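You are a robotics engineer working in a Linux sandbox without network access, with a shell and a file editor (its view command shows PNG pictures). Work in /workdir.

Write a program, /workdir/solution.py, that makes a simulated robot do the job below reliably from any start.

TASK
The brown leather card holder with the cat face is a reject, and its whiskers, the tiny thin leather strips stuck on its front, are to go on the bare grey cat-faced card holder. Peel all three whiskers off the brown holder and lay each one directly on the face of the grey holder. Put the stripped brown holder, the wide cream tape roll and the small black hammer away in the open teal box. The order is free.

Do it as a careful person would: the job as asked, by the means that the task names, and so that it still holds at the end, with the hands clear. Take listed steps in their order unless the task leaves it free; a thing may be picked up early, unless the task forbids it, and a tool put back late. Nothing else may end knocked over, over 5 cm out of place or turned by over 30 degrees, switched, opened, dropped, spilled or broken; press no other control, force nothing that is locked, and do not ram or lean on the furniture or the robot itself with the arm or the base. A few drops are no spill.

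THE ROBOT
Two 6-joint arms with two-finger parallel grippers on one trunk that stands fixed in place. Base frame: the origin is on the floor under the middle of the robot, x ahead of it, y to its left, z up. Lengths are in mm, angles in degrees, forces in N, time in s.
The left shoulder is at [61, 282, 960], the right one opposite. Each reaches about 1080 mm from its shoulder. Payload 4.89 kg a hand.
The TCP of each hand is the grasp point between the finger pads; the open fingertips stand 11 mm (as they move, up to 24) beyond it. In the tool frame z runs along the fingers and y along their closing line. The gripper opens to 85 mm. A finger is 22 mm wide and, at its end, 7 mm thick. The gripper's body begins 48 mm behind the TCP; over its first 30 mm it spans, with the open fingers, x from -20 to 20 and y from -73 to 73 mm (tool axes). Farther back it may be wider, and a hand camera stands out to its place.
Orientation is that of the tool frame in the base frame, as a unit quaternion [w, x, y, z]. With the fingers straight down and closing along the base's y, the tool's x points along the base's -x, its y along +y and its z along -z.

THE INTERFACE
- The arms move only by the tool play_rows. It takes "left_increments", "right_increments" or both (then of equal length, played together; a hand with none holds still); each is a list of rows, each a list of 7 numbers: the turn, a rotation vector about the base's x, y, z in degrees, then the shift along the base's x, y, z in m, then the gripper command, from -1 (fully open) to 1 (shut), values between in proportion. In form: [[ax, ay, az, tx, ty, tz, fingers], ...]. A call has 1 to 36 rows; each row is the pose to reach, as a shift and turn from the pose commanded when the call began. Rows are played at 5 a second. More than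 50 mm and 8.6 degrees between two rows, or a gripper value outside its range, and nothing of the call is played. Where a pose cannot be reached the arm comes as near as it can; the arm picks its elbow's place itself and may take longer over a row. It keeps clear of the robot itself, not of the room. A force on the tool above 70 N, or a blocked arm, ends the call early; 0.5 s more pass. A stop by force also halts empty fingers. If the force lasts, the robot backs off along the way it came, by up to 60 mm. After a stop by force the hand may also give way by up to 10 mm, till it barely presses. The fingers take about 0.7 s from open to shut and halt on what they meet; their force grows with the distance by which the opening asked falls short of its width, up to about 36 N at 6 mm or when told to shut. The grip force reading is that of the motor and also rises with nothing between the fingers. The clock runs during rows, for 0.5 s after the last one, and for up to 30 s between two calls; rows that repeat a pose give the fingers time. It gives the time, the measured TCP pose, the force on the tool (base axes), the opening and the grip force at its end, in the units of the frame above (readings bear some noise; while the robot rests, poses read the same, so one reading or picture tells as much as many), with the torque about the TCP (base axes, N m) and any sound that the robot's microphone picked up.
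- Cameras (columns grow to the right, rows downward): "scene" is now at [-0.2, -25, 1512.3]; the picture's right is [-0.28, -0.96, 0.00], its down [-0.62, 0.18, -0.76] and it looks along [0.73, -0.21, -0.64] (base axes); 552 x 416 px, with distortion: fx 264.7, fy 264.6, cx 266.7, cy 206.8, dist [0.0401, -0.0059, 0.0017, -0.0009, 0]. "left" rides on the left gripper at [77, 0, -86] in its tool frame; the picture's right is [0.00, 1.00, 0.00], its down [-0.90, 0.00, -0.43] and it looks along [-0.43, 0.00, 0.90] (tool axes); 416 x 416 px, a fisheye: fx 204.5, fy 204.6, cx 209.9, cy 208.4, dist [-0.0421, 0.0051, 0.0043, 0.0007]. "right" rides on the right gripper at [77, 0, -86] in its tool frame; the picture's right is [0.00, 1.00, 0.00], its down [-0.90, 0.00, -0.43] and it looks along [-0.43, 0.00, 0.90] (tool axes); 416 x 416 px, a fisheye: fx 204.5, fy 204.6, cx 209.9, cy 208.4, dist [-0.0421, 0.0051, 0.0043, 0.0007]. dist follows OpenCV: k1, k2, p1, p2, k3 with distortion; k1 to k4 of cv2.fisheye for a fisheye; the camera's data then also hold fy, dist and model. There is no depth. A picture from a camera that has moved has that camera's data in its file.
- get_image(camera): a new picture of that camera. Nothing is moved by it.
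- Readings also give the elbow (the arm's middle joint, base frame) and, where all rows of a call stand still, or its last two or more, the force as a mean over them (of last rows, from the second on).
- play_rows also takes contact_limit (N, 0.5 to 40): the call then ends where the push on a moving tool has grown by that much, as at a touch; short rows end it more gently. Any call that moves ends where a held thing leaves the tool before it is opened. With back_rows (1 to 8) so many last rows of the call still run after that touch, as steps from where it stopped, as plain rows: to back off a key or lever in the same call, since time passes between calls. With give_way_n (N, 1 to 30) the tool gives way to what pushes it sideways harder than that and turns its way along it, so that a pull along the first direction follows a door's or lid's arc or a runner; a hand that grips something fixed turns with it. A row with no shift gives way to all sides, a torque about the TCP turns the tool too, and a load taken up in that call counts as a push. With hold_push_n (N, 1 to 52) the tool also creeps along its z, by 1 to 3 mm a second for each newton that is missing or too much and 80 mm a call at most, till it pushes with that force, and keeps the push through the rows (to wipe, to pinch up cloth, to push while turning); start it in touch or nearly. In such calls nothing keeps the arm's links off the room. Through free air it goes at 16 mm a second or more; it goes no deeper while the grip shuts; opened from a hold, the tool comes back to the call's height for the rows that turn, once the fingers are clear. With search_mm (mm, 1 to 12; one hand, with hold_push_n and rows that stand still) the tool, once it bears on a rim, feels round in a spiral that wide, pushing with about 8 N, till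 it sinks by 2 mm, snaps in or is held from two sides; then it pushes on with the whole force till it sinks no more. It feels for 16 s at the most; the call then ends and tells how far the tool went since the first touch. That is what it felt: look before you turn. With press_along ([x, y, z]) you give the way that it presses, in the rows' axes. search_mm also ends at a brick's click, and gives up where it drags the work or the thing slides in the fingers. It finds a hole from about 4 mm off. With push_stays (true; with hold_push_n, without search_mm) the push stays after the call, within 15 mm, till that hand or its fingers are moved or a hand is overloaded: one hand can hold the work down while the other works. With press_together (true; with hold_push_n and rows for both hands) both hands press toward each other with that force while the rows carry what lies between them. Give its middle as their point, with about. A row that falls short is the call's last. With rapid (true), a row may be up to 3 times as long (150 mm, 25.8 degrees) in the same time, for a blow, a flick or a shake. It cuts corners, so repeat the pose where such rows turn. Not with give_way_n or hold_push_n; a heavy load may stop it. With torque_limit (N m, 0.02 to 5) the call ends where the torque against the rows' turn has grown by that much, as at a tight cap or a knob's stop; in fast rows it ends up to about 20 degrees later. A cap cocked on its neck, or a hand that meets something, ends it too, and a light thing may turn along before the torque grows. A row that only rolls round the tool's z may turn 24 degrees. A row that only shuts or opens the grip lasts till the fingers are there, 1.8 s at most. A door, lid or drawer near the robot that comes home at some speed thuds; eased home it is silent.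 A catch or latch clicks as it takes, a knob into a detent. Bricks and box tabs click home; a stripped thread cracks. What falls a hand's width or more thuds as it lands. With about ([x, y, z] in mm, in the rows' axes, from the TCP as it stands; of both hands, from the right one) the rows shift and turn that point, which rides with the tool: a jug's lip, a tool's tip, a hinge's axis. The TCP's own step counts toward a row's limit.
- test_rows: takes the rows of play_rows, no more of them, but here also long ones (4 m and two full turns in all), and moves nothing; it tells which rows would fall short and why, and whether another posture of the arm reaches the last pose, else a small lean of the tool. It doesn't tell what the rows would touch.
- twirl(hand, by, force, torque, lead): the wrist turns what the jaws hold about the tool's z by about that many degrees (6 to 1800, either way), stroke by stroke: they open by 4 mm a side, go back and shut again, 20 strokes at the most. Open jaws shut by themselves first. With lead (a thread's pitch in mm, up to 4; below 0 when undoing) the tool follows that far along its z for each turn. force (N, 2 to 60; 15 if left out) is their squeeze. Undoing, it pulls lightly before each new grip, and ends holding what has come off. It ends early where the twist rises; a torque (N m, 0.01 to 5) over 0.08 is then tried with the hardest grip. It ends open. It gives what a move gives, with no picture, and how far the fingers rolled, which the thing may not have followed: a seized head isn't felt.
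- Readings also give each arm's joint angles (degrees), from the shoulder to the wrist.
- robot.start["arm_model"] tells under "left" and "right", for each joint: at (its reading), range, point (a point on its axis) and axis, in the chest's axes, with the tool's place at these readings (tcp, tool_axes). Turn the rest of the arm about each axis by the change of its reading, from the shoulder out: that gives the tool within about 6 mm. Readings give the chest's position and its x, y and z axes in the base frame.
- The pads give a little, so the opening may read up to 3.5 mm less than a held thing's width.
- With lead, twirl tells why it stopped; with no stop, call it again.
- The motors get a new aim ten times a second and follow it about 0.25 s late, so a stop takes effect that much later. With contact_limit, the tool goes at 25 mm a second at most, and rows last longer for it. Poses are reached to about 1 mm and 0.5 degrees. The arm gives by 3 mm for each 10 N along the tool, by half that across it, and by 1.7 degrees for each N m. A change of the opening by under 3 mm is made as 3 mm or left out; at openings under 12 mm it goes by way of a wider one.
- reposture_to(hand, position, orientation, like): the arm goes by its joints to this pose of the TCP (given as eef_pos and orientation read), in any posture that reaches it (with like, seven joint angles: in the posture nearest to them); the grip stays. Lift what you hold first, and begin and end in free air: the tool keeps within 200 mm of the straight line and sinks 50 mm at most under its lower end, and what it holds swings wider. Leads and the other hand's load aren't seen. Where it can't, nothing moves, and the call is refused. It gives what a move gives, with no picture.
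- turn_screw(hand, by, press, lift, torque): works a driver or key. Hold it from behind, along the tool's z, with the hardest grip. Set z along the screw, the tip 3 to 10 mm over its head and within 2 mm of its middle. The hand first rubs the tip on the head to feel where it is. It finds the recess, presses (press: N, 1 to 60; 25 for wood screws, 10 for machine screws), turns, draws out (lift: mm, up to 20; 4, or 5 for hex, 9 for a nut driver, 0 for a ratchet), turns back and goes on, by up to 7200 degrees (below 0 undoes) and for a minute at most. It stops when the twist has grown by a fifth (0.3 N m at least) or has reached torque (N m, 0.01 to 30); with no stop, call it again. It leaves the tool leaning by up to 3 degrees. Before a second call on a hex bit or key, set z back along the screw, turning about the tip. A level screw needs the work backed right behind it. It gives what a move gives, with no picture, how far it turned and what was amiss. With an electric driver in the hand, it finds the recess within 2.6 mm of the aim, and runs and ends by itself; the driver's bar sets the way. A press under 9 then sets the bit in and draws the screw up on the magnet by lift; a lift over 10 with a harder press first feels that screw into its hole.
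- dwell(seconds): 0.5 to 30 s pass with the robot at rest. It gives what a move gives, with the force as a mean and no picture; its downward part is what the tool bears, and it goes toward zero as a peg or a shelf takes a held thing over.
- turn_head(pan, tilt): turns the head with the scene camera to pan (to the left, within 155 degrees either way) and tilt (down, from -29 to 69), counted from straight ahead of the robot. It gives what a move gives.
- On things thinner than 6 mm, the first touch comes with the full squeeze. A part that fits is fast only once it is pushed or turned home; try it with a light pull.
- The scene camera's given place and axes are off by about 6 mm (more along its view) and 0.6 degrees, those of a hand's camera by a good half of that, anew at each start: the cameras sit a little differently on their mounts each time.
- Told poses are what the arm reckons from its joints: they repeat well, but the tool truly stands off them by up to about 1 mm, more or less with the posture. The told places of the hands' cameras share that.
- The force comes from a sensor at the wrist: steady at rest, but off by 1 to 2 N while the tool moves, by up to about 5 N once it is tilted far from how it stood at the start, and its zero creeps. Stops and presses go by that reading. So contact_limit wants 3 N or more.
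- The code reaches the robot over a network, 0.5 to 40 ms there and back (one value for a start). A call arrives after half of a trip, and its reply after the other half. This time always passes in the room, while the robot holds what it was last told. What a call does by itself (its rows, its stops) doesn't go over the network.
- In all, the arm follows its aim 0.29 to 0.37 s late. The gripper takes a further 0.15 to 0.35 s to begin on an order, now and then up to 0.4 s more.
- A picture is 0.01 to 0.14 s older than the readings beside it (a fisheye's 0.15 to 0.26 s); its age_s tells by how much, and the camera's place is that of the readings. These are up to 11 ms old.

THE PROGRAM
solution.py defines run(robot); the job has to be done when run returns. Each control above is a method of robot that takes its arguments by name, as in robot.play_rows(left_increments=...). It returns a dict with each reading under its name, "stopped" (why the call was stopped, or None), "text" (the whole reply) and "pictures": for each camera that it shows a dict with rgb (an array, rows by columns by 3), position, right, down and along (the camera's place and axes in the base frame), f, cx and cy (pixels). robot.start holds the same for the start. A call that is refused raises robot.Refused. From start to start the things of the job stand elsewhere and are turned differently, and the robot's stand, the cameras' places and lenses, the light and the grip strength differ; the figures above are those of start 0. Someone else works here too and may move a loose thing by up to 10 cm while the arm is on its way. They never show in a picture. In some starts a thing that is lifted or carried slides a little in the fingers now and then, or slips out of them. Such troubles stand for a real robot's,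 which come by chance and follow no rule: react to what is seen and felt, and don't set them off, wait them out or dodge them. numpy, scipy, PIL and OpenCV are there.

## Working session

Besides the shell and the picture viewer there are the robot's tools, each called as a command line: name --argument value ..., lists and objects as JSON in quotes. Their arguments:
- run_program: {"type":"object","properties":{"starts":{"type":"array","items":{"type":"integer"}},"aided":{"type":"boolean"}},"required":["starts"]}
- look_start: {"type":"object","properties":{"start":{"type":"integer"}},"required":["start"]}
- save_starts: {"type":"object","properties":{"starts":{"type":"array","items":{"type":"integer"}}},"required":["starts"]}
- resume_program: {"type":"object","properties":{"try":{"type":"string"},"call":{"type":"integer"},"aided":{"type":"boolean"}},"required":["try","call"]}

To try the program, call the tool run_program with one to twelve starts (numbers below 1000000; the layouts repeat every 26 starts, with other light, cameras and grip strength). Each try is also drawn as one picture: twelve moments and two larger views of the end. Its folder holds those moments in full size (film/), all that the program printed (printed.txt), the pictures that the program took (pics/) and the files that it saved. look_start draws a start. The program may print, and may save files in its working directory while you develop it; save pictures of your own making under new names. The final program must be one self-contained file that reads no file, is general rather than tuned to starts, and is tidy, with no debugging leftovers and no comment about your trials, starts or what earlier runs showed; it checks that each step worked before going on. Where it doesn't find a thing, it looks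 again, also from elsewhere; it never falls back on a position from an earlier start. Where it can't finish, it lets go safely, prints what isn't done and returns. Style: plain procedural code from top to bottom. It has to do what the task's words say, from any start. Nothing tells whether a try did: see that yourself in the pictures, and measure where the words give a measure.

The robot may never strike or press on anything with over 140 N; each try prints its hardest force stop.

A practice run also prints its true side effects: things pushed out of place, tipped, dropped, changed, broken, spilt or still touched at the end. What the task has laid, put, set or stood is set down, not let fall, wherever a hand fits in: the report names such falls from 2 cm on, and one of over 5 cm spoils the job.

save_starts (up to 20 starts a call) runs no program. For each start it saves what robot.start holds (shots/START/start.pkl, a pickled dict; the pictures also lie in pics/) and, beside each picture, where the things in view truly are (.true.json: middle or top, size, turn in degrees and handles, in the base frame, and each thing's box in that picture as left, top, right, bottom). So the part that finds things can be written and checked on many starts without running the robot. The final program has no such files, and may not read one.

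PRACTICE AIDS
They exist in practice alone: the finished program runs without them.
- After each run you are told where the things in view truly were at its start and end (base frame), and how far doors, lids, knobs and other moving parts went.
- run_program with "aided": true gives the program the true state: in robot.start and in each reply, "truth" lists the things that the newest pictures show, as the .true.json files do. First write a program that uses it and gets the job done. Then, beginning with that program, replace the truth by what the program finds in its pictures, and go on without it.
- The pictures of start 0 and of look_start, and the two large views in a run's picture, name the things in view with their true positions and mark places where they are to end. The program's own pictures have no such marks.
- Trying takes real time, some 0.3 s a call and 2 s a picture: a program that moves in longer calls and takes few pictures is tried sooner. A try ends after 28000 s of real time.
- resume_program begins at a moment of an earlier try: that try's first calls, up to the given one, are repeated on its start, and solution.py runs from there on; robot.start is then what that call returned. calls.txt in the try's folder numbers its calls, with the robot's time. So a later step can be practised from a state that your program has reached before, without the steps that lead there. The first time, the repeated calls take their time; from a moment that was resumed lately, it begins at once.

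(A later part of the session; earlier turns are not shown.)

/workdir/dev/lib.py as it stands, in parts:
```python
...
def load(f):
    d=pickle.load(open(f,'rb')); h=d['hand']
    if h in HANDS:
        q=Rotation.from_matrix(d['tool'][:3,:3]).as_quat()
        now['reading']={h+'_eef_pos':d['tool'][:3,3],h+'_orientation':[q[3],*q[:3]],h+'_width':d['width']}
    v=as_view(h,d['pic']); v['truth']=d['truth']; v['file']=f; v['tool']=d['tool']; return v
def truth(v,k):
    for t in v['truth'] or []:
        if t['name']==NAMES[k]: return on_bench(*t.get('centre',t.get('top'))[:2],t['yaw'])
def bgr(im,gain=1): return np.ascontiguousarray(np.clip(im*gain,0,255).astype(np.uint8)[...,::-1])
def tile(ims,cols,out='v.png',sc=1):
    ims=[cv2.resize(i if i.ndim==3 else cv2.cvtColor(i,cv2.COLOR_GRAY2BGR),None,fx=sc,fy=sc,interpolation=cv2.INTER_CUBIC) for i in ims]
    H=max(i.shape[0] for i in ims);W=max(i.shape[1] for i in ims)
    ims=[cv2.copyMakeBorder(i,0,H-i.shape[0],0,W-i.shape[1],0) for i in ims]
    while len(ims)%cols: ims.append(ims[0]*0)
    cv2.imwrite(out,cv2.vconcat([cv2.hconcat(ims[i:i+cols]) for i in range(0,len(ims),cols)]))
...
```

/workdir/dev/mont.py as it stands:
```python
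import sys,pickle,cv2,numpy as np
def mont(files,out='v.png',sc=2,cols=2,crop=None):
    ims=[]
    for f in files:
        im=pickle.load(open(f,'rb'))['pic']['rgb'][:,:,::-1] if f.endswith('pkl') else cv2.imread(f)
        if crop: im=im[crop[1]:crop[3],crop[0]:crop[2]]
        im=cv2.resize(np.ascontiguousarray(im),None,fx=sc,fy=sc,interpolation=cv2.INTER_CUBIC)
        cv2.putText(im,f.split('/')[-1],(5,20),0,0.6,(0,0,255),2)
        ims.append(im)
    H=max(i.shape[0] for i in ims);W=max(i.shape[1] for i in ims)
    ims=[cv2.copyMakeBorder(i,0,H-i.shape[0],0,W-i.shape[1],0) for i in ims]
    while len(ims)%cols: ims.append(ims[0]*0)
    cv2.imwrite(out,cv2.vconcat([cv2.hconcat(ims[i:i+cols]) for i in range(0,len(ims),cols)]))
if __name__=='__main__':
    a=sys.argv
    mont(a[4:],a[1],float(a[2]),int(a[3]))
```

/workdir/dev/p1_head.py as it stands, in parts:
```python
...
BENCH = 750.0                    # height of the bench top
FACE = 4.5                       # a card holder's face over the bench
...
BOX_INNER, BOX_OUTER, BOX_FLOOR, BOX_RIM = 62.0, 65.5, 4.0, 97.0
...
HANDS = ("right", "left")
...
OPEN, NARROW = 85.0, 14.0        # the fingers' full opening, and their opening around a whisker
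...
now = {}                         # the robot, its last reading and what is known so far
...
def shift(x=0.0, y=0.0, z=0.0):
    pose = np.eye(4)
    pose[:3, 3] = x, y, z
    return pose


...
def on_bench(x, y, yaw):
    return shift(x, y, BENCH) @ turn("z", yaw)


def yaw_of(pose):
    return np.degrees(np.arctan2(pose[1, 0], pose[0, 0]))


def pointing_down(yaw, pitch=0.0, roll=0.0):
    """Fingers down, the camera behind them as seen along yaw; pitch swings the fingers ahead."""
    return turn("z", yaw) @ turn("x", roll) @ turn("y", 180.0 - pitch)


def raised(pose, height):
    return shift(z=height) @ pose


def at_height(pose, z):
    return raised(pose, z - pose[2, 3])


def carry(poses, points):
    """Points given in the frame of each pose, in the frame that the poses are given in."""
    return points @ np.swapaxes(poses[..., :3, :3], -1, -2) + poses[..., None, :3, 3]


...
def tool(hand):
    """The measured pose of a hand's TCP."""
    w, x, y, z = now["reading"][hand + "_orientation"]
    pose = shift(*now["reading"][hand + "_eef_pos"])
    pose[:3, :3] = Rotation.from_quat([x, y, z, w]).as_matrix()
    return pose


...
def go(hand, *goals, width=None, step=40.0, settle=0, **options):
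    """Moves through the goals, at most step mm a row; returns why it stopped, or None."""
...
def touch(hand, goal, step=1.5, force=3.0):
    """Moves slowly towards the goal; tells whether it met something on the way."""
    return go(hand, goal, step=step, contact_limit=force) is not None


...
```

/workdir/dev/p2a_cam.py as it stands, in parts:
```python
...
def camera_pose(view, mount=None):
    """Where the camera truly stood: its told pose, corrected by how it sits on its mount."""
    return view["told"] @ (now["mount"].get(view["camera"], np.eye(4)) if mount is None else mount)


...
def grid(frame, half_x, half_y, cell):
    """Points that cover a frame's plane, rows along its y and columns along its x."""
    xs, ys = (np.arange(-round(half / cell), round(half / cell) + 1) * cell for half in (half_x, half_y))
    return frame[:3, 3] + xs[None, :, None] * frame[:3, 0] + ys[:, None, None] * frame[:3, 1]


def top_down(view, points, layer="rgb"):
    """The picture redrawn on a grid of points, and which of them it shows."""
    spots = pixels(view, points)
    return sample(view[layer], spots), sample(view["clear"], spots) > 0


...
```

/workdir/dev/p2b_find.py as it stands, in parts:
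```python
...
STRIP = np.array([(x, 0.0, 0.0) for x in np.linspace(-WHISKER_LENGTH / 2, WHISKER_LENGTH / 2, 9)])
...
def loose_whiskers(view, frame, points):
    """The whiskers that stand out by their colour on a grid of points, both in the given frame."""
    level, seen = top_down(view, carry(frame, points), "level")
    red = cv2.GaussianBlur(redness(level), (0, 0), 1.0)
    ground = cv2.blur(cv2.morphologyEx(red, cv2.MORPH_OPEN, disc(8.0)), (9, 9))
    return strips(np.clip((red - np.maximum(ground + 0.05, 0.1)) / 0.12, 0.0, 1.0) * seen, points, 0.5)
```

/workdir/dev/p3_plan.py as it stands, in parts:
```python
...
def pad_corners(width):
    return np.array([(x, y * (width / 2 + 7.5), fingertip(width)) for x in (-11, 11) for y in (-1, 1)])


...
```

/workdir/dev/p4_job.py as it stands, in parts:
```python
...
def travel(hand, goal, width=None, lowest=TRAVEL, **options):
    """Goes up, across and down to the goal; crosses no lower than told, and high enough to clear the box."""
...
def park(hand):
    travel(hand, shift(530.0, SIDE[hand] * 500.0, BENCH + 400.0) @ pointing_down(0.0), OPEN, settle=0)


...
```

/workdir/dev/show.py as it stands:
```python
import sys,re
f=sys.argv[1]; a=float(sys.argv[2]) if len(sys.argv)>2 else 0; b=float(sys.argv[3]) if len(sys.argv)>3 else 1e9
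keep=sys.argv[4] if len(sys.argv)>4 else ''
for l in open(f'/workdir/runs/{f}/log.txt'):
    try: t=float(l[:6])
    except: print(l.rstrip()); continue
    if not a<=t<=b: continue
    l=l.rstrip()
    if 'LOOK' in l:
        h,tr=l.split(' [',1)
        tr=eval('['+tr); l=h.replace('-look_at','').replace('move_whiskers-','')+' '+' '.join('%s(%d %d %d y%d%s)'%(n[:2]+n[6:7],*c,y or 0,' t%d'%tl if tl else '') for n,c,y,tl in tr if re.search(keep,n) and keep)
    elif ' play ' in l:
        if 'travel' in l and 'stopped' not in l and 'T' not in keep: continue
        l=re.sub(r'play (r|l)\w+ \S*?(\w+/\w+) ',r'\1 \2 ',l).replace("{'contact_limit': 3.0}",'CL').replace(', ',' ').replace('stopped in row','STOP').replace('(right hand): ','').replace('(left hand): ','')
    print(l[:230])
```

```bash
cd /workdir; python3 dev/show.py 010_start0 38 150 'whi|crook|brown c' | cut -c1-260 | head -90
```

```text
  38.0 LOOK 08_hiskers-whiskers_on_brown-locate crd(615 82 756 y3) brw(593 134 756 y-67) brw(579 120 756 y157) brc(609 114 753 y-45)
  38.0   spot brown holder (608.9 114.1 750.0 y-45) 0.92
  44.3 LOOK 09_whiskers_on_brown crd(615 82 756 y3) brw(593 134 756 y-67) brw(579 120 756 y157) brc(609 114 753 y-45)
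  44.3   still brown holder (608.9 114.1 750.0 y-45) (608.6 114.7 750.0 y-45) 0.86 True
  48.7 LOOK 10_whiskers_on_brown crd(615 82 756 y3) brw(593 134 756 y-67) brw(579 120 756 y157) brc(609 114 753 y-45)
  48.7   still brown holder (608.6 114.7 750.0 y-45) (608.6 114.7 750.0 y-45) 0.85 True
  53.7 LOOK 11_whiskers_on_brown crd(615 82 756 y3) brw(593 134 756 y-67) brw(579 120 756 y157) brc(609 114 753 y-45)
  53.7   still brown holder (608.6 114.7 750.0 y-45) (608.8 113.9 750.0 y-45) 0.81 True
  53.7   calibrate True [-0.  -2.5  1.2] [-0.07  0.09  0.03]
  53.7   strips ['(27.5 -18.2 4.5 y49)', '(-25.8 -18.5 4.5 y-158)', '(-22.5 1.2 4.5 y158)']
  61.2 LOOK 12_take_whisker-look_past crd(615 82 756 y3) brw(593 134 756 y-67) brw(579 120 756 y157) brc(609 114 753 y-45)
  61.2   still brown holder (608.8 113.9 750.0 y-45) (609.3 113.7 750.0 y-45) 0.92 True
  65.3 r take_whisker/touch 10 CL [615.9 81.8 778.1] goal [615.9 81.5 773.0] tilt 0 F [0.2 -0.1 1.7] T [0.01 0.03 0.03] w 14.5 STOP 10 the force on the tool change
  67.0 r take_whisker/press 5 {'hold_push_n': 3.0} [615.9 81.9 778.0] goal [615.9 81.8 778.1] tilt 0 F [-0.3 -0.1 3.2] T [0.01 -0.01 0.02] w 14.5
  69.7 r take_whisker/set_fingers 6  [616.0 82.2 777.8] goal [615.9 81.9 778.0] tilt 0 F [-0.2 -0.1 5.0] T [0.01 0.0 0.03] w 3.6
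  71.7 r move_whiskers/take_whisker 6  [615.6 81.7 786.9] goal [615.9 81.9 788.0] tilt 0 F [0.3 0.2 0.0] T [-0.01 0.02 0.03] w 3.6
  74.7 LOOK 13_lay_whisker-look_past crd(703 6 800 y-48 t4) brc(609 114 753 y-45)
  74.7   still grey holder (719.7 -13.3 750.0 y-59) (719.9 -14.1 750.0 y-59) 0.95 True
  78.1 r lay_whisker/touch 8 CL [691.1 -1.6 778.1] goal [691.0 -1.2 775.0] tilt 0 F [-0.1 0.0 2.2] T [0.02 -0.04 0.01] w 3.6 STOP 8 the force on the tool changed
  79.0 r move_whiskers/lay_whisker 1  [691.1 -1.5 779.0] goal [691.1 -1.6 778.9] tilt 0 F [-0.4 0.2 0.7] T [-0.02 -0.05 0.0] w 3.6
  81.4 r release/set_fingers 6  [691.1 -1.5 778.9] goal [691.1 -1.6 778.9] tilt 0 F [-0.3 0.4 0.9] T [-0.03 -0.03 0.0] w 12.8
  82.9 r move_whiskers/lay_whisker 4  [691.2 -1.5 790.8] goal [691.1 -1.6 790.9] tilt 0 F [-0.4 0.1 0.3] T [0.0 -0.06 0.0] w 12.8
  86.4 LOOK 14_whiskers-whiskers_on_grey-locate crd(691 -1 756 y-48) brw(579 119 756 y157) brc(609 114 753 y-45)
  86.4   spot grey holder (719.8 -13.0 750.0 y-59) 0.95
  86.4   strips ['(-25.4 -18.8 4.5 y-170)']
  88.8 LOOK 15_take_whisker-look_past crd(691 -1 756 y-48) brw(593 133 756 y-67) brw(579 119 756 y157) brc(609 114 753 y-45)
  88.8   still brown holder (609.3 113.7 750.0 y-45) (609.5 113.2 750.0 y-45) 0.93 True
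  92.6 r take_whisker/touch 10 CL [575.8 119.9 778.0] goal [575.4 119.5 773.0] tilt 0 F [-0.3 -0.2 1.3] T [0.05 -0.06 0.01] w 14.5 STOP 9 the force on the tool changed
  94.3 r take_whisker/press 5 {'hold_push_n': 3.0} [575.9 119.9 777.9] goal [575.8 119.9 778.0] tilt 0 F [-0.1 0.0 3.3] T [0.01 -0.03 0.01] w 14.5
  96.8 r take_whisker/set_fingers 6  [575.8 119.7 777.8] goal [575.9 119.9 777.9] tilt 0 F [0.6 -0.3 2.7] T [0.06 0.08 0.01] w 3.6
  98.7 r move_whiskers/take_whisker 6  [575.3 119.4 787.0] goal [575.9 119.9 787.9] tilt 0 F [-0.3 -0.3 0.0] T [0.03 -0.05 0.02] w 3.6
 101.2 LOOK 16_lay_whisker-look_past crd(691 -1 756 y-48) brw(709 5 800 y125 t5) brc(609 113 753 y-45)
 101.2   still grey holder (719.8 -13.0 750.0 y-59) (720.0 -13.9 750.0 y-59) 0.95 True
 105.0 r lay_whisker/touch 8 CL [724.1 -37.8 778.3] goal [725.0 -37.7 775.0] tilt 0 F [-0.4 -0.3 1.6] T [0.03 -0.06 0.02] w 3.6 STOP 8 the force on the tool changed
 106.0 r move_whiskers/lay_whisker 1  [724.4 -37.4 779.3] goal [724.1 -37.8 779.1] tilt 0 F [-0.2 0.1 0.9] T [0.0 -0.04 0.02] w 3.6
 108.1 r release/set_fingers 6  [724.4 -37.4 779.4] goal [724.1 -37.8 779.1] tilt 0 F [-0.3 -0.1 0.6] T [0.03 -0.07 0.01] w 12.8
 109.6 r move_whiskers/lay_whisker 4  [724.3 -37.6 790.6] goal [724.1 -37.8 791.1] tilt 0 F [-0.3 0.1 0.1] T [0.0 -0.05 0.01] w 12.8
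 113.3 LOOK 17_whiskers-whiskers_on_grey-locate crd(691 -1 756 y-48) brw(727 -40 756 y125) brc(609 113 753 y-45)
 113.3   spot grey holder (719.9 -13.6 750.0 y-59) 0.95
 113.3   strips ['(25.3 -8.6 4.5 y-176)', '(-25.3 -18.7 4.5 y-170)']
 116.0 LOOK 18_take_whisker-look_past crd(691 -1 756 y-48) brw(593 133 756 y-67) brw(727 -40 756 y125) brc(609 113 753 y-45)
 116.0   still brown holder (609.5 113.2 750.0 y-45) (609.0 112.7 750.0 y-45) 0.95 True
 119.8 r take_whisker/touch 10 CL [594.0 129.2 778.7] goal [593.9 129.4 773.0] tilt 0 F [-0.7 0.3 2.1] T [-0.02 -0.07 0.04] w 13.9 STOP 9 the force on the tool changed
 121.5 r take_whisker/press 5 {'hold_push_n': 3.0} [594.0 129.2 778.5] goal [594.0 129.2 778.7] tilt 0 F [-0.1 0.2 3.1] T [0.02 -0.03 0.04] w 13.9
 124.0 r take_whisker/set_fingers 6  [594.1 129.3 778.0] goal [594.0 129.2 778.5] tilt 0 F [0.4 0.1 2.6] T [0.01 -0.07 0.01] w 3.6
 125.9 r move_whiskers/take_whisker 6  [594.1 129.3 787.6] goal [594.0 129.2 788.5] tilt 0 F [-0.4 0.2 -0.3] T [-0.03 -0.09 0.01] w 3.6
 127.8 r look_past/travel 8  [672.5 44.3 816.5] goal [707.0 7.8 824.0] tilt 0 F [-0.5 0.3 0.2] T [-0.03 -0.08 0.01] w 0.0 STOP 5 the held thing left the tool;
 127.8 TROUBLE stopped in row 5 (right hand): the held thing left the tool; the commanded pose is now the measured one
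 130.1 r release/set_fingers 6  [672.4 44.5 816.6] goal [672.5 44.3 816.5] tilt 0 F [-0.6 -0.2 0.3] T [0.02 -0.1 0.01] w 10.9
 131.8 r recover/recover 5  [672.5 44.4 919.9] goal [672.5 44.3 920.0] tilt 0 F [-0.1 0.1 0.2] T [-0.01 -0.04 0.01] w 10.9
 133.8 LOOK 19_whiskers-whiskers_on_grey-locate crd(691 -1 756 y-48) brw(607 114 756 y-52) brw(727 -40 756 y125) brc(609 114 753 y-43)
 133.8   spot grey holder (720.1 -13.5 750.0 y-59) 0.95
 133.8   strips ['(25.3 -8.7 4.5 y-176)', '(-25.3 -18.8 4.5 y-170)']
 136.9 LOOK 20_hiskers-whiskers_on_brown-locate crd(691 -1 756 y-48) brw(607 114 756 y-52) brw(727 -40 756 y125) brc(609 114 753 y-43)
 136.9   spot brown holder (608.3 113.8 750.0 y-43) 0.94
 139.7 LOOK 21_whiskers_on_brown brw(607 114 756 y-52) brc(609 114 753 y-43)
 139.7   still brown holder (608.3 113.8 750.0 y-43) (608.5 113.0 750.0 y-43) 0.83 True
 144.8 LOOK 22_whiskers_on_brown brw(607 114 756 y-52) brc(609 114 753 y-43)
 144.8   still brown holder (608.5 113.0 750.0 y-43) (607.8 114.2 750.0 y-43) 0.84 True
 149.2 LOOK 23_whiskers_on_brown crd(691 -1 756 y-48) brw(607 114 756 y-52) brw(727 -40 756 y125) brc(609 114 753 y-43)
 149.2   still brown holder (607.8 114.2 750.0 y-43) (608.5 113.9 750.0 y-43) 0.86 True
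 149.2   calibrate True [ 0.  -2.2  1.3] [-0.02  0.09  0.  ]
 149.2   strips ['(-1.6 -1.7 4.5 y171)']
```

```bash
cd /workdir; R=runs/010_start0; python3 dev/mont.py v.png 1.4 3 $R/10_* $R/18_* $R/21_* $R/22_* $R/27_* $R/34_*
```

```text
(no output)
```

View /workdir/v.png

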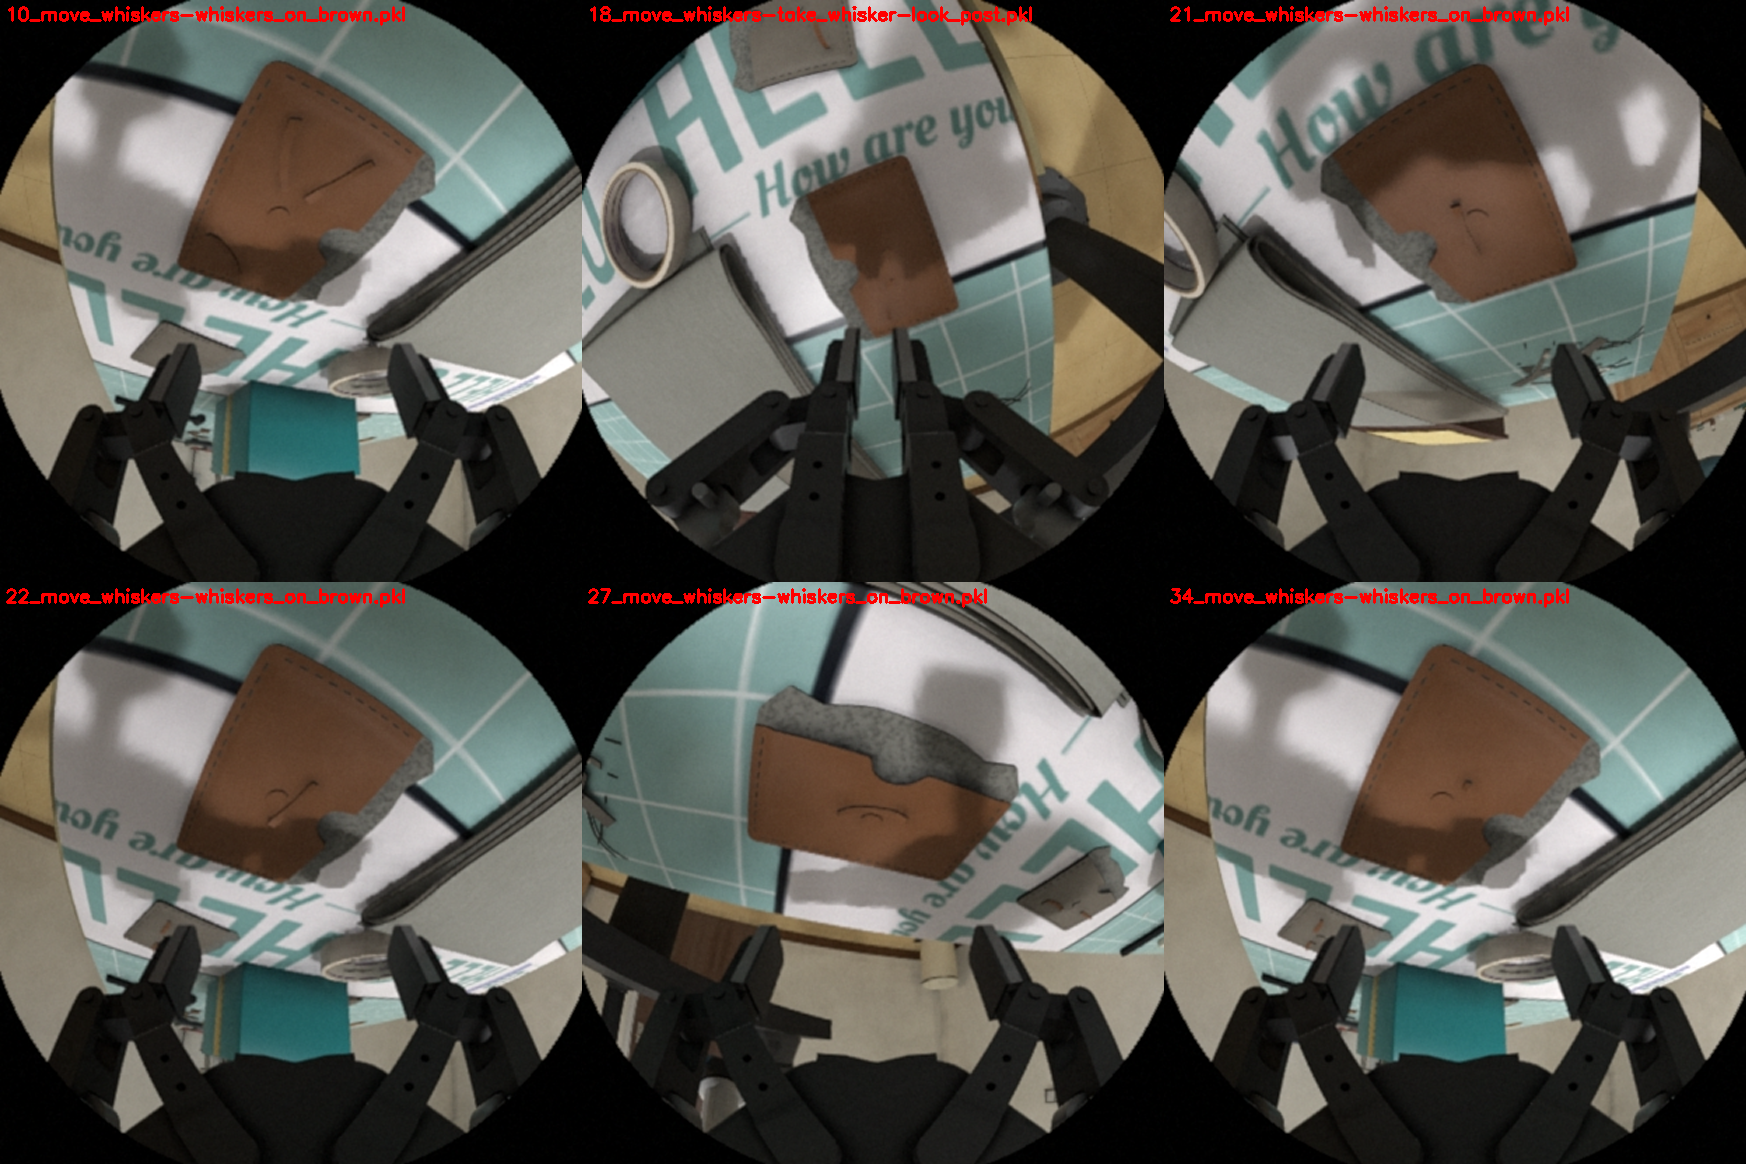

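```bash
cd /workdir; python3 dev/show.py 010_start0 149 225 'whi|crook|brown c' | grep -v -e spot -e calib | cut -c1-200; python3 - <<'E'
exec(open('dev/lib.py').read())
for n in ('12','18','19','24','25','30','31'):
    f=glob.glob(f'runs/010_start0/{n}_*')[0]; d=pickle.load(open(f,'rb'))
    for t in d['truth']:
        if 'whisk' in t['name'] or 'brown cat' in t['name']: print(n,{k:v for k,v in t.items() if k!='box'})
E
```

```text
 149.2 LOOK 23_whiskers_on_brown crd(691 -1 756 y-48) brw(607 114 756 y-52) brw(727 -40 756 y125) brc(609 114 753 y-43)
 149.2   still brown holder (607.8 114.2 750.0 y-43) (608.5 113.9 750.0 y-43) 0.86 True
 149.2   strips ['(-1.6 -1.7 4.5 y171)']
 156.9 LOOK 24_take_whisker-look_past crd(691 -1 756 y-48) brw(607 114 756 y-52) brc(609 114 753 y-43)
 156.9   still brown holder (608.5 113.9 750.0 y-43) (608.3 114.1 750.0 y-42) 0.92 True
 160.8 r take_whisker/touch 10 CL [600.5 121.3 778.9] goal [600.4 121.0 773.0] tilt 0 F [-0.3 0.0 1.8] T [0.0 -0.03 0.03] w 14.5 STOP 9 the force on the tool changed
 162.6 r take_whisker/press 5 {'hold_push_n': 3.0} [600.5 121.3 778.7] goal [600.5 121.3 778.9] tilt 0 F [-0.1 0.2 2.9] T [-0.03 -0.01 0.02] w 14.5
 165.1 r take_whisker/set_fingers 6  [600.3 121.3 778.8] goal [600.5 121.3 778.7] tilt 0 F [-0.4 -0.2 3.7] T [-0.02 -0.03 0.01] w 0.0
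 166.1 r move_whiskers/take_whisker 6  [601.0 121.0 783.6] goal [600.5 121.3 788.7] tilt 0 F [0.5 -0.9 -0.7] T [0.12 0.06 0.02] w 0.0 STOP 4 the held thing left the tool;
 166.1 TROUBLE stopped in row 4 (right hand): the held thing left the tool; the commanded pose is now the measured one
 168.4 r release/set_fingers 6  [601.0 121.0 783.7] goal [601.0 121.0 783.6] tilt 0 F [0.7 0.0 0.0] T [0.0 0.09 0.03] w 10.9
 170.3 r recover/recover 6  [600.8 121.1 919.8] goal [601.0 121.0 920.0] tilt 0 F [-0.4 0.1 -0.3] T [-0.02 -0.04 0.0] w 10.9
 173.3 LOOK 25_whiskers-whiskers_on_grey-locate crd(691 -1 756 y-48) brw(610 116 756 y-33) brw(727 -40 756 y125) brc(613 117 753 y-44)
 173.3   strips ['(-24.7 -18.8 4.5 y-170)', '(26.3 -8.7 4.5 y-176)']
 176.9 LOOK 26_hiskers-whiskers_on_brown-locate brw(610 116 756 y-33) brc(613 117 753 y-44)
 180.3 LOOK 27_whiskers_on_brown crd(691 -1 756 y-48) brw(610 116 756 y-33) brw(727 -40 756 y125) brc(613 117 753 y-44)
 180.3   still brown holder (611.9 116.9 750.0 y-44) (612.6 116.6 750.0 y-44) 0.86 True
 184.7 LOOK 28_whiskers_on_brown brw(610 116 756 y-33) brc(613 117 753 y-44)
 184.7   still brown holder (612.6 116.6 750.0 y-44) (612.3 117.3 750.0 y-45) 0.85 True
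 189.7 LOOK 29_whiskers_on_brown brw(610 116 756 y-33) brc(613 117 753 y-44)
 189.7   still brown holder (612.3 117.3 750.0 y-45) (612.3 116.3 750.0 y-44) 0.82 True
 189.7   strips ['(-0.6 -2.2 4.5 y-169)']
 196.9 LOOK 30_take_whisker-look_past crd(691 -1 756 y-48) brw(610 116 756 y-33) brw(727 -40 756 y125) brc(613 117 753 y-44)
 196.9   still brown holder (612.3 116.3 750.0 y-44) (612.6 116.6 750.0 y-44) 0.93 True
 200.9 r take_whisker/touch 10 CL [618.3 110.9 778.9] goal [618.1 110.5 773.0] tilt 0 F [-0.4 0.4 1.9] T [-0.06 -0.04 0.03] w 14.5 STOP 9 the force on the tool changed
 202.6 r take_whisker/press 5 {'hold_push_n': 3.0} [618.3 110.9 778.7] goal [618.3 110.9 778.9] tilt 0 F [-0.3 0.3 3.4] T [-0.07 -0.05 0.03] w 14.5
 205.2 r take_whisker/set_fingers 6  [618.1 111.0 777.9] goal [618.3 110.9 778.7] tilt 0 F [-0.6 -0.1 2.1] T [-0.02 -0.03 0.03] w 0.0
 207.1 r move_whiskers/take_whisker 6  [618.1 110.9 787.5] goal [618.3 110.9 788.7] tilt 0 F [-0.2 0.2 0.0] T [-0.04 -0.04 0.0] w 0.0
 207.1 TROUBLE the whisker is not between the fingers
 209.6 r release/set_fingers 6  [618.1 110.9 787.5] goal [618.3 110.9 788.7] tilt 0 F [-0.2 0.4 0.1] T [-0.06 -0.04 0.0] w 10.9
 211.5 r recover/recover 6  [617.7 110.7 919.1] goal [618.3 110.9 920.0] tilt 0 F [-0.3 0.2 0.3] T [-0.04 -0.05 0.04] w 10.9
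 213.9 LOOK 31_whiskers-whiskers_on_grey-locate crd(691 -1 756 y-48) brw(727 -40 756 y125) brc(613 118 753 y-42)
 213.9   strips ['(25.3 -8.8 4.5 y-177)', '(-25.0 -18.9 4.5 y-170)']
 217.1 LOOK 32_hiskers-whiskers_on_brown-locate crd(691 -1 756 y-48) brw(727 -40 756 y125) brc(613 118 753 y-42)
 220.1 LOOK 33_whiskers_on_brown brw(610 117 754 y-40 t9) brc(613 118 753 y-42)
 220.1   still brown holder (613.0 118.1 750.0 y-42) (612.6 118.1 750.0 y-41) 0.82 True
12 {'name': 'crooked brown whisker', 'centre': [615.0, 82.0, 756.0], 'size': [26.0, 5.0, 3.0], 'yaw': 3.0, 'tilt': 0, 'foot_top_z': [754.0, 758.0]}
12 {'name': 'brown whisker', 'centre': [593.0, 134.0, 756.0], 'size': [26.0, 5.0, 3.0], 'yaw': -67.0, 'tilt': 0, 'foot_top_z': [754.0, 758.0]}
12 {'name': 'brown whisker', 'centre': [579.0, 120.0, 756.0], 'size': [26.0, 5.0, 3.0], 'yaw': 157.0, 'tilt': 0, 'foot_top_z': [754.0, 758.0]}
12 {'name': 'brown cat holder', 'centre': [609.0, 114.0, 753.0], 'size': [102.0, 75.0, 7.0], 'yaw': -45.0, 'tilt': 0, 'foot_top_z': [750.0, 757.0]}
18 {'name': 'crooked brown whisker', 'centre': [691.0, -1.0, 756.0], 'size': [26.0, 5.0, 3.0], 'yaw': -48.0, 'tilt': 0, 'foot_top_z': [754.0, 757.0]}
18 {'name': 'brown whisker', 'centre': [593.0, 133.0, 756.0], 'size': [26.0, 5.0, 3.0], 'yaw': -67.0, 'tilt': 0, 'foot_top_z': [754.0, 758.0]}
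18 {'name': 'brown whisker', 'centre': [727.0, -40.0, 756.0], 'size': [26.0, 5.0, 3.0], 'yaw': 125.0, 'tilt': 0, 'foot_top_z': [754.0, 757.0]}
18 {'name': 'brown cat holder', 'centre': [609.0, 113.0, 753.0], 'size': [102.0, 75.0, 7.0], 'yaw': -45.0, 'tilt': 0, 'foot_top_z': [750.0, 757.0]}
19 {'name': 'crooked brown whisker', 'centre': [691.0, -1.0, 756.0], 'size': [26.0, 5.0, 3.0], 'yaw': -48.0, 'tilt': 0, 'foot_top_z': [754.0, 757.0]}
19 {'name': 'brown whisker', 'centre': [607.0, 114.0, 756.0], 'size': [26.0, 5.0, 3.0], 'yaw': -52.0, 'tilt': 0, 'foot_top_z': [754.0, 757.0]}
19 {'name': 'brown whisker', 'centre': [727.0, -40.0, 756.0], 'size': [26.0, 5.0, 3.0], 'yaw': 125.0, 'tilt': 0, 'foot_top_z': [754.0, 757.0]}
19 {'name': 'brown cat holder', 'centre': [609.0, 114.0, 753.0], 'size': [102.0, 75.0, 7.0], 'yaw': -43.0, 'tilt': 0, 'foot_top_z': [750.0, 757.0]}
24 {'name': 'crooked brown whisker', 'centre': [691.0, -1.0, 756.0], 'size': [26.0, 5.0, 3.0], 'yaw': -48.0, 'tilt': 0, 'foot_top_z': [754.0, 757.0]}
24 {'name': 'brown whisker', 'centre': [607.0, 114.0, 756.0], 'size': [26.0, 5.0, 3.0], 'yaw': -52.0, 'tilt': 0, 'foot_top_z': [754.0, 757.0]}
24 {'name': 'brown cat holder', 'centre': [609.0, 114.0, 753.0], 'size': [102.0, 75.0, 7.0], 'yaw': -43.0, 'tilt': 0, 'foot_top_z': [750.0, 757.0]}
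25 {'name': 'crooked brown whisker', 'centre': [691.0, -1.0, 756.0], 'size': [26.0, 5.0, 3.0], 'yaw': -48.0, 'tilt': 0, 'foot_top_z': [754.0, 757.0]}
25 {'name': 'brown whisker', 'centre': [610.0, 116.0, 756.0], 'size': [26.0, 5.0, 3.0], 'yaw': -33.0, 'tilt': 0, 'foot_top_z': [754.0, 757.0]}
25 {'name': 'brown whisker', 'centre': [727.0, -40.0, 756.0], 'size': [26.0, 5.0, 3.0], 'yaw': 125.0, 'tilt': 0, 'foot_top_z': [754.0, 757.0]}
25 {'name': 'brown cat holder', 'centre': [613.0, 117.0, 753.0], 'size': [102.0, 75.0, 7.0], 'yaw': -44.0, 'tilt': 0, 'foot_top_z': [750.0, 757.0]}
30 {'name': 'crooked brown whisker', 'centre': [691.0, -1.0, 756.0], 'size': [26.0, 5.0, 3.0], 'yaw': -48.0, 'tilt': 0, 'foot_top_z': [754.0, 757.0]}
30 {'name': 'brown whisker', 'centre': [610.0, 116.0, 756.0], 'size': [26.0, 5.0, 3.0], 'yaw': -33.0, 'tilt': 0, 'foot_top_z': [754.0, 757.0]}
30 {'name': 'brown whisker', 'centre': [727.0, -40.0, 756.0], 'size': [26.0, 5.0, 3.0], 'yaw': 125.0, 'tilt': 0, 'foot_top_z': [754.0, 757.0]}
30 {'name': 'brown cat holder', 'centre': [613.0, 117.0, 753.0], 'size': [102.0, 75.0, 7.0], 'yaw': -44.0, 'tilt': 0, 'foot_top_z': [750.0, 757.0]}
31 {'name': 'crooked brown whisker', 'centre': [691.0, -1.0, 756.0], 'size': [26.0, 5.0, 3.0], 'yaw': -48.0, 'tilt': 0, 'foot_top_z': [754.0, 757.0]}
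31 {'name': 'brown whisker', 'centre': [727.0, -40.0, 756.0], 'size': [26.0, 5.0, 3.0], 'yaw': 125.0, 'tilt': 0, 'foot_top_z': [754.0, 757.0]}
31 {'name': 'brown cat holder', 'centre': [613.0, 118.0, 753.0], 'size': [102.0, 75.0, 7.0], 'yaw': -42.0, 'tilt': 0, 'foot_top_z': [750.0, 757.0]}
```

```bash
cd /workdir; for r in 010_start3 010_start20; do python3 dev/show.py $r 0 400 '' | grep -E 'take_whisker/(press|set_f)|move_whiskers/take_w|strips' | cut -c1-170; done; ls runs; for r in runs/009* runs/008*; do echo $r; grep -E 'press|set_fingers' $r/log.txt | head -12 | cut -c1-200; done
```

```text
  36.4   strips []
  53.8   strips ['(27.1 -18.3 4.5 y50)', '(-23.3 1.9 4.5 y157)', '(-23.6 -17.3 4.5 y-160)']
  67.6 r take_whisker/press 5 {'hold_push_n': 3.0} [342.2 -326.7 778.1] goal [342.2 -326.7 778.2] tilt 0 F [-0.5 0.3 3.3] T [-0.05 -0.02 0.0] w 14.4
  70.0 r take_whisker/set_fingers 6  [342.3 -326.6 778.0] goal [342.2 -326.7 778.1] tilt 0 F [-0.4 0.0 3.9] T [-0.04 -0.01 -0.02] w 3.2
  71.8 r move_whiskers/take_whisker 6  [342.8 -327.1 786.6] goal [342.2 -326.7 788.1] tilt 0 F [-0.3 0.4 -0.4] T [-0.06 -0.04 -0.01] w 3.2
  86.2   strips ['(26.9 -7.7 4.5 y179)']
  94.6 r take_whisker/press 5 {'hold_push_n': 3.0} [341.4 -270.5 778.0] goal [341.3 -270.5 778.1] tilt 0 F [-0.7 -0.2 3.1] T [-0.01 -0.01 -0.01] w 14.4
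  97.0 r take_whisker/set_fingers 6  [341.5 -270.4 777.9] goal [341.4 -270.5 778.0] tilt 0 F [-0.4 -0.2 2.8] T [0.0 -0.03 -0.01] w 3.2
  98.9 r move_whiskers/take_whisker 6  [341.3 -270.5 787.1] goal [341.4 -270.5 788.0] tilt 0 F [-0.6 0.4 -0.4] T [-0.05 -0.07 -0.01] w 3.2
 113.3   strips ['(27.1 -7.8 4.5 y179)', '(-28.3 -17.0 4.5 y-159)']
 121.4 r take_whisker/press 5 {'hold_push_n': 3.0} [362.6 -275.7 778.7] goal [362.5 -275.7 779.0] tilt 0 F [-0.7 0.0 3.2] T [0.0 -0.03 0.0] w 14.0
 123.8 r take_whisker/set_fingers 6  [362.6 -275.7 778.0] goal [362.6 -275.7 778.7] tilt 0 F [-0.6 0.0 1.3] T [0.01 -0.05 0.0] w 3.2
 125.6 r move_whiskers/take_whisker 6  [362.6 -275.5 787.5] goal [362.6 -275.7 788.7] tilt 0 F [0.0 0.2 -0.5] T [-0.02 0.0 0.0] w 3.2
 140.1   strips ['(27.2 -8.1 4.5 y179)', '(-26.2 7.4 4.5 y-180)', '(-28.7 -17.3 4.5 y-160)']
 263.9   strips ['(27.3 -7.0 4.5 y179)', '(-25.9 8.4 4.5 y-179)', '(-28.4 -16.4 4.5 y-159)']
  34.1   strips []
  49.7   strips ['(27.3 -17.8 4.5 y48)', '(-23.3 1.4 4.5 y158)', '(-26.1 -18.4 4.5 y-158)']
  64.5 r take_whisker/press 5 {'hold_push_n': 3.0} [721.4 48.5 778.4] goal [721.4 48.5 778.5] tilt 0 F [0.2 -0.5 3.2] T [0.06 0.02 0.01] w 13.9
  66.9 r take_whisker/set_fingers 6  [721.4 48.5 778.2] goal [721.4 48.5 778.4] tilt 0 F [0.4 0.0 3.1] T [0.01 0.06 0.01] w 3.7
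  68.8 r move_whiskers/take_whisker 6  [721.2 48.3 787.0] goal [721.4 48.5 788.4] tilt 0 F [0.4 0.6 -0.1] T [-0.08 0.03 -0.01] w 3.1
  83.8   strips ['(-25.9 -18.2 4.5 y-170)']
  92.8 r take_whisker/press 5 {'hold_push_n': 3.0} [680.0 86.4 778.6] goal [680.0 86.4 778.7] tilt 0 F [0.8 0.2 3.0] T [-0.03 0.13 0.01] w 14.3
  99.5 r take_whisker/set_fingers 6  [680.0 86.4 778.5] goal [680.0 86.4 778.6] tilt 0 F [1.1 0.1 3.1] T [-0.02 0.19 0.0] w 3.7
 101.3 r move_whiskers/take_whisker 6  [679.9 86.6 787.1] goal [680.0 86.4 788.6] tilt 0 F [0.7 0.4 0.0] T [-0.06 0.08 -0.01] w 3.1
 115.4   strips ['(-25.9 -18.1 4.5 y-170)', '(25.9 -7.0 4.5 y-170)']
 123.9 r take_whisker/press 5 {'hold_push_n': 3.0} [699.1 98.0 779.3] goal [699.1 98.0 779.5] tilt 0 F [0.3 -0.6 2.8] T [0.08 0.01 -0.02] w 13.9
 126.2 r take_whisker/set_fingers 6  [699.2 97.9 778.6] goal [699.1 98.0 779.3] tilt 0 F [0.4 -0.4 3.7] T [0.01 0.06 -0.02] w 3.7
 128.0 r move_whiskers/take_whisker 6  [698.9 97.7 787.9] goal [699.1 98.0 789.3] tilt 0 F [1.1 0.4 0.0] T [-0.06 0.15 -0.02] w 3.7
 142.9   strips ['(-25.9 -18.0 4.5 y-170)', '(26.5 -6.7 4.5 y-169)', '(-27.2 3.9 4.5 y-159)']
 270.6   strips ['(-25.9 -17.3 4.5 y-170)', '(25.8 -5.9 4.5 y-170)', '(-27.5 4.5 4.5 y-158)']
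003_start0
004_start0
005_start0
006_start0
007_start20
007_start8
008_start18
009_start0
009_start20
009_start3
010_start0
010_start20
010_start3
runs/009_start0
runs/009_start20
runs/009_start3
runs/008_start18
```

```bash
cd /workdir; cat > dev/x_probe.py <<'E'

def run(robot):
    now.clear()
    now.update(robot=robot, reading=robot.start, mount={}, surveys={}, failed=[], stowed=[], bench=shift(z=BENCH), hand="right")
    now.update({"taken from": None, "aim": {hand: tool(hand) for hand in HANDS}, "width": dict.fromkeys(HANDS, OPEN)})
    park("left")
    H = on_bench(609, 114, -45)
    hand = "right"
    base = pointing_down(yaw_of(H) + 45, 25, 20)
    corners = carry(base, pad_corners(0.0)); low = corners[np.argmin(corners[:, 2])]
    print(corners.round(1))
    first = True
    pts = [(40, 0), (25, 0), (25, 8), (25, 14), (25, 19), (25, 24), (25, 30), (12, 14), (12, 8), (12, 0), (12, -8), (6, -8), (3,-8), (0, -8), (0, -2), (0, 2), (0, 8), (0, 14), (0, 20), (0, 28),
           (-8, 10), (-14, 10), (-20, 12), (-27, 17), (-40, 15), (-42, -8), (-25, -7), (-8, -7), (-8, -18), (0, -25), (0, -33), (58, 0)]
    for x, y in pts:
        p = base.copy(); p[:3, 3] = (H @ shift(x, y, FACE))[:3, 3] - low
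        if first: travel(hand, raised(p, 6), 0.0); first = False
        else: go(hand, at_height(now["aim"][hand], p[2, 3] + 5), raised(p, 5), settle=1)
        s = touch(hand, raised(p, -7), step=1.0)
        r = now["reading"]
        print(x, y, "h %.2f" % (tool(hand)[2, 3] - p[2, 3] + FACE), "F", r["right_wrist_force"], s)
    go(hand, raised(now["aim"][hand], 60))
E
cat dev/p1_head.py dev/p2a_cam.py dev/p2b_find.py dev/p3_plan.py dev/p4_job.py dev/x_probe.py > solution.py
```

```text
(no output)
```

run_program --starts '[0]' --aided true

```text
start 0: the program ran to its end; ended at 143 s after 66 calls; force stops 0; side effects: none; picture: runs/011_start0/film.png
truly, at the start (base frame, mm): cat card holder middle [720.0, -13.0, 753.0], turned -59.0 degrees; brown cat holder middle [609.0, 114.0, 753.0], turned -45.0 degrees; double-sided tape roll middle [773.0, 143.0, 762.0], turned -45.0 degrees; small hammer middle [910.0, -201.0, 758.0], turned -134.0 degrees; folded leather liner sheet middle [684.0, 378.0, 759.0], its own corners [[446.0, 404.0, 758.0], [448.0, 400.0, 757.0], [664.0, 616.0, 757.0], [661.0, 619.0, 759.0]], 52% lying open; folded faux leather middle [697.0, 373.0, 758.0], its own corners [[565.0, 293.0, 761.0], [447.0, 399.0, 754.0], [664.0, 616.0, 755.0], [661.0, 619.0, 761.0]], 59% lying open; faux leather sheet middle [695.0, 377.0, 753.0], its own corners [[462.0, 408.0, 753.0], [722.0, 136.0, 753.0], [928.0, 352.0, 753.0], [667.0, 613.0, 753.0]], 100% lying open; faux leather sheet middle [695.0, 376.0, 751.0], its own corners [[463.0, 409.0, 751.0], [722.0, 132.0, 751.0], [930.0, 350.0, 751.0], [667.0, 613.0, 751.0]], 100% lying open; leather offcut middle [502.0, 249.0, 751.0], turned -45.0 degrees; leather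 offcut middle [498.0, 238.0, 752.0], turned -45.0 degrees; leather offcut middle [483.0, 236.0, 752.0], turned -45.0 degrees; leather offcut middle [487.0, 220.0, 752.0], turned -45.0 degrees; leather offcut middle [457.0, 280.0, 751.0], turned -45.0 degrees; leather offcut middle [463.0, 223.0, 750.0], turned -45.0 degrees; leather offcut middle [445.0, 244.0, 751.0], turned -45.0 degrees; tape liner scrap middle [431.0, 245.0, 752.0], turned -45.0 degrees
truly, at the end (base frame, mm): crooked brown whisker middle [614.0, 81.0, 756.0], turned 3.0 degrees; cat card holder middle [720.0, -13.0, 753.0], turned -59.0 degrees; brown whisker middle [591.0, 133.0, 756.0], turned -67.0 degrees; brown whisker middle [577.0, 119.0, 756.0], turned 157.0 degrees; brown cat holder middle [607.0, 114.0, 753.0], turned -45.0 degrees; double-sided tape roll middle [773.0, 143.0, 762.0], turned -45.0 degrees; small hammer middle [910.0, -201.0, 758.0], turned -134.0 degrees; brown nose middle [602.0, 108.0, 755.0], turned -45.0 degrees; leather nose middle [714.0, -17.0, 755.0], turned -59.0 degrees; leather crumb middle [529.0, 208.0, 750.0], turned -45.0 degrees; leather crumb middle [510.0, 198.0, 750.0], turned -45.0 degrees; tape liner scrap middle [503.0, 218.0, 751.0], turned -44.0 degrees; leather crumb middle [517.0, 241.0, 750.0], turned -45.0 degrees; gift box middle [873.0, 25.0, 798.0], turned -45.0 degrees; leather offcut middle [487.0, 220.0, 752.0], turned -45.0 degrees; leather offcut middle [498.0, 238.0, 752.0], turned -45.0 degrees
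truly, parts that move: table drawer slides from 0 (shut) to 280 (open) mm: 0 at the start, 0 to 0 on the way, 0 at the end
[[ 20.2  -1.1 -18.8]
 [ 20.2  13.  -13.7]
 [  0.3   2.  -27.6]
 [  0.3  16.1 -22.4]]
40 0 h 1.84 F [-0.4, 0.5, 2.0] True
25 0 h 1.94 F [0.4, 1.0, 1.3] True
25 8 h 2.14 F [-0.2, 0.8, 1.5] True
25 14 h 2.94 F [-0.5, 0.6, 1.5] True
25 19 h 3.74 F [0.4, 0.4, 1.2] True
25 24 h -0.96 F [-0.2, 0.9, 1.6] True
25 30 h -1.26 F [0.2, 0.5, 1.1] True
12 14 h 3.04 F [-0.2, 0.8, 1.6] True
12 8 h 1.94 F [0.2, 0.2, 1.2] True
12 0 h 2.04 F [-0.3, 0.1, 1.5] True
12 -8 h 1.94 F [0.0, 0.7, 1.5] True
6 -8 h 2.04 F [0.2, 0.6, 1.5] True
3 -8 h 3.04 F [-0.1, 0.5, 1.8] True
0 -8 h 3.04 F [0.0, 0.3, 2.1] True
0 -2 h 2.04 F [-0.4, 0.2, 1.9] True
0 2 h 1.94 F [0.0, 0.5, 1.0] True
0 8 h 2.04 F [-0.1, 1.1, 1.4] True
0 14 h -1.16 F [-0.5, 0.7, 1.0] True
0 20 h -1.36 F [-0.3, 0.3, 2.6] False
0 28 h -1.26 F [-0.2, 0.3, 2.7] False
-8 10 h 2.14 F [0.0, 0.4, 1.0] True
-14 10 h 2.34 F [0.3, 0.9, 1.0] True
-20 12 h 2.84 F [0.1, 0.0, 0.7] True
-27 17 h 3.64 F [-0.2, 0.2, 1.0] True
-40 15 h 2.34 F [-0.1, 0.4, 1.7] True
-42 -8 h 2.04 F [0.2, 0.7, 1.9] True
-25 -7 h 2.04 F [0.0, 0.5, 1.8] True
-8 -7 h 2.14 F [-0.2, 0.7, 1.6] True
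-8 -18 h 2.14 F [-0.4, 0.4, 1.5] True
0 -25 h 2.04 F [0.0, 1.0, 1.7] True
0 -33 h 2.14 F [0.0, 0.6, 1.0] True
58 0 h -1.86 F [0.3, 0.6, 1.2] True
```

```bash
cd /workdir; python3 - <<'E'
exec(open('dev/lib.py').read())
ims=[]
for f in sorted(glob.glob('runs/010_start*/*put_away-locate*.pkl')):
    v=load(f); d=pickle.load(open(f,'rb')); now['mount']=d['now']['mount']
    b=truth(v,'box')
    if b is None or np.linalg.norm(camera_pose(v)[:2,3]-b[:2,3])>80 or camera_pose(v)[2,3]<1030: continue
    im,seen=top_down(v,grid(raised(b,BOX_RIM),75,75,0.6))
    im=bgr(im); cv2.putText(im,f[9:19],(3,14),0,0.45,(0,0,255),1); ims.append(im)
print(len(ims)); tile(ims,5,sc=1.2)
E
```

```text
6
```

View /workdir/v.png

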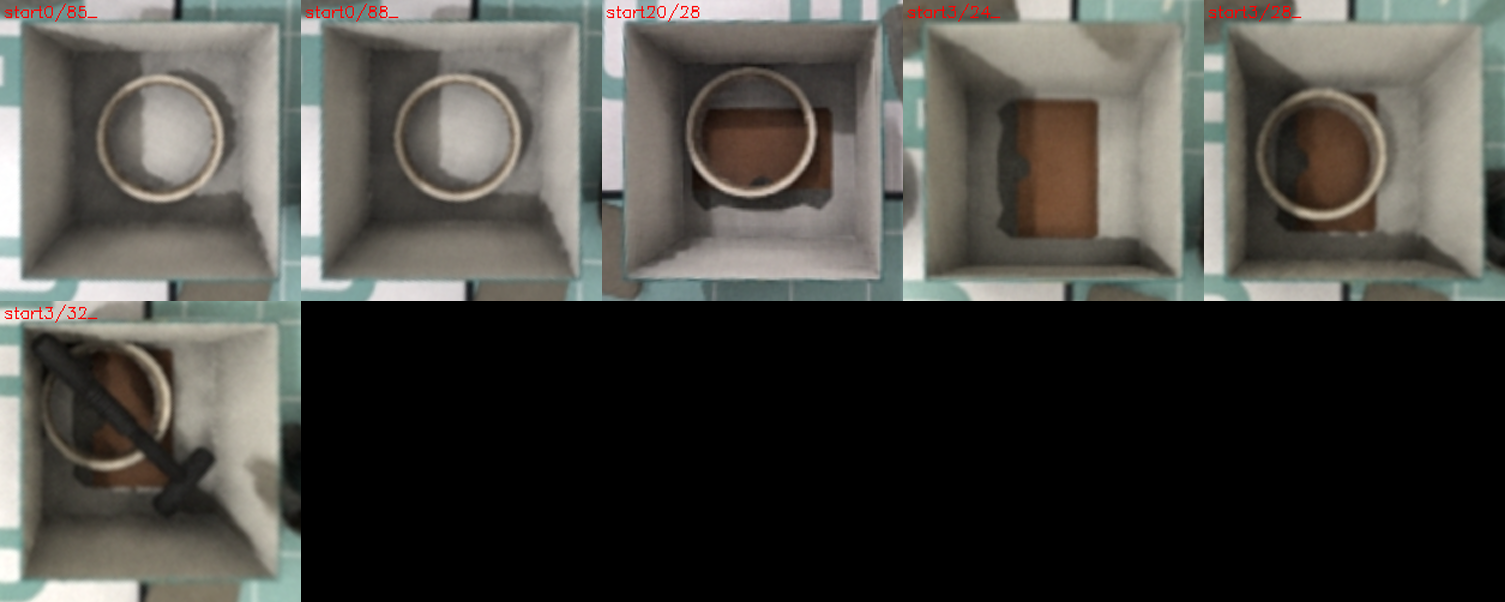

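```bash
cd /workdir; python3 - <<'E'
exec(open('dev/lib.py').read())
for f in sorted(glob.glob('runs/010_start*/*put_away-locate*.pkl')):
    v=load(f); d=pickle.load(open(f,'rb')); now['mount']=d['now']['mount']
    b=truth(v,'box')
    if b is None or np.linalg.norm(camera_pose(v)[:2,3]-b[:2,3])>130 or camera_pose(v)[2,3]<1030: continue
    level,seen=top_down(v,grid(raised(b,BOX_RIM),58,58,1.0),'level')
    r=level[...,0]; top=np.percentile(r[seen],90)
    print(f[9:19],seen.mean().round(2),[int(np.sum(seen&(r<top-t))) for t in (0.8,0.9,1.0,1.1,1.2,1.3)])
ims=[]
for f in sorted(glob.glob('runs/010_start0/*dropped*.pkl'))[:6]:
    v=load(f); d=pickle.load(open(f,'rb')); now['mount']=d['now']['mount']
    e=camera_pose(v); c=e[:3,3]+e[:3,2]*0; 
    P=grid(shift(e[0,3],e[1,3],BENCH),130,130,0.5)
    im,seen=top_down(v,P); im=bgr(im*seen[...,None])
    for w in loose_whiskers(v,np.eye(4),P):
        p=(carry(w,STRIP)[[0,-1],:2]-P[0,0,:2])/0.5
        cv2.line(im,*[tuple(int(a) for a in q) for q in p],(255,0,0),1)
    ims.append(im)
tile(ims,3)
E
```

```text
start0/85_ 1.0 [3050, 1974, 648, 207, 47, 2]
start0/88_ 1.0 [3028, 2022, 841, 255, 53, 13]
start20/28 1.0 [2836, 1901, 1213, 694, 335, 135]
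start3/24_ 1.0 [2326, 1581, 1091, 692, 290, 78]
start3/28_ 1.0 [3854, 3068, 2475, 1855, 1311, 738]
start3/32_ 1.0 [5932, 5089, 4162, 3395, 2804, 2301]
```

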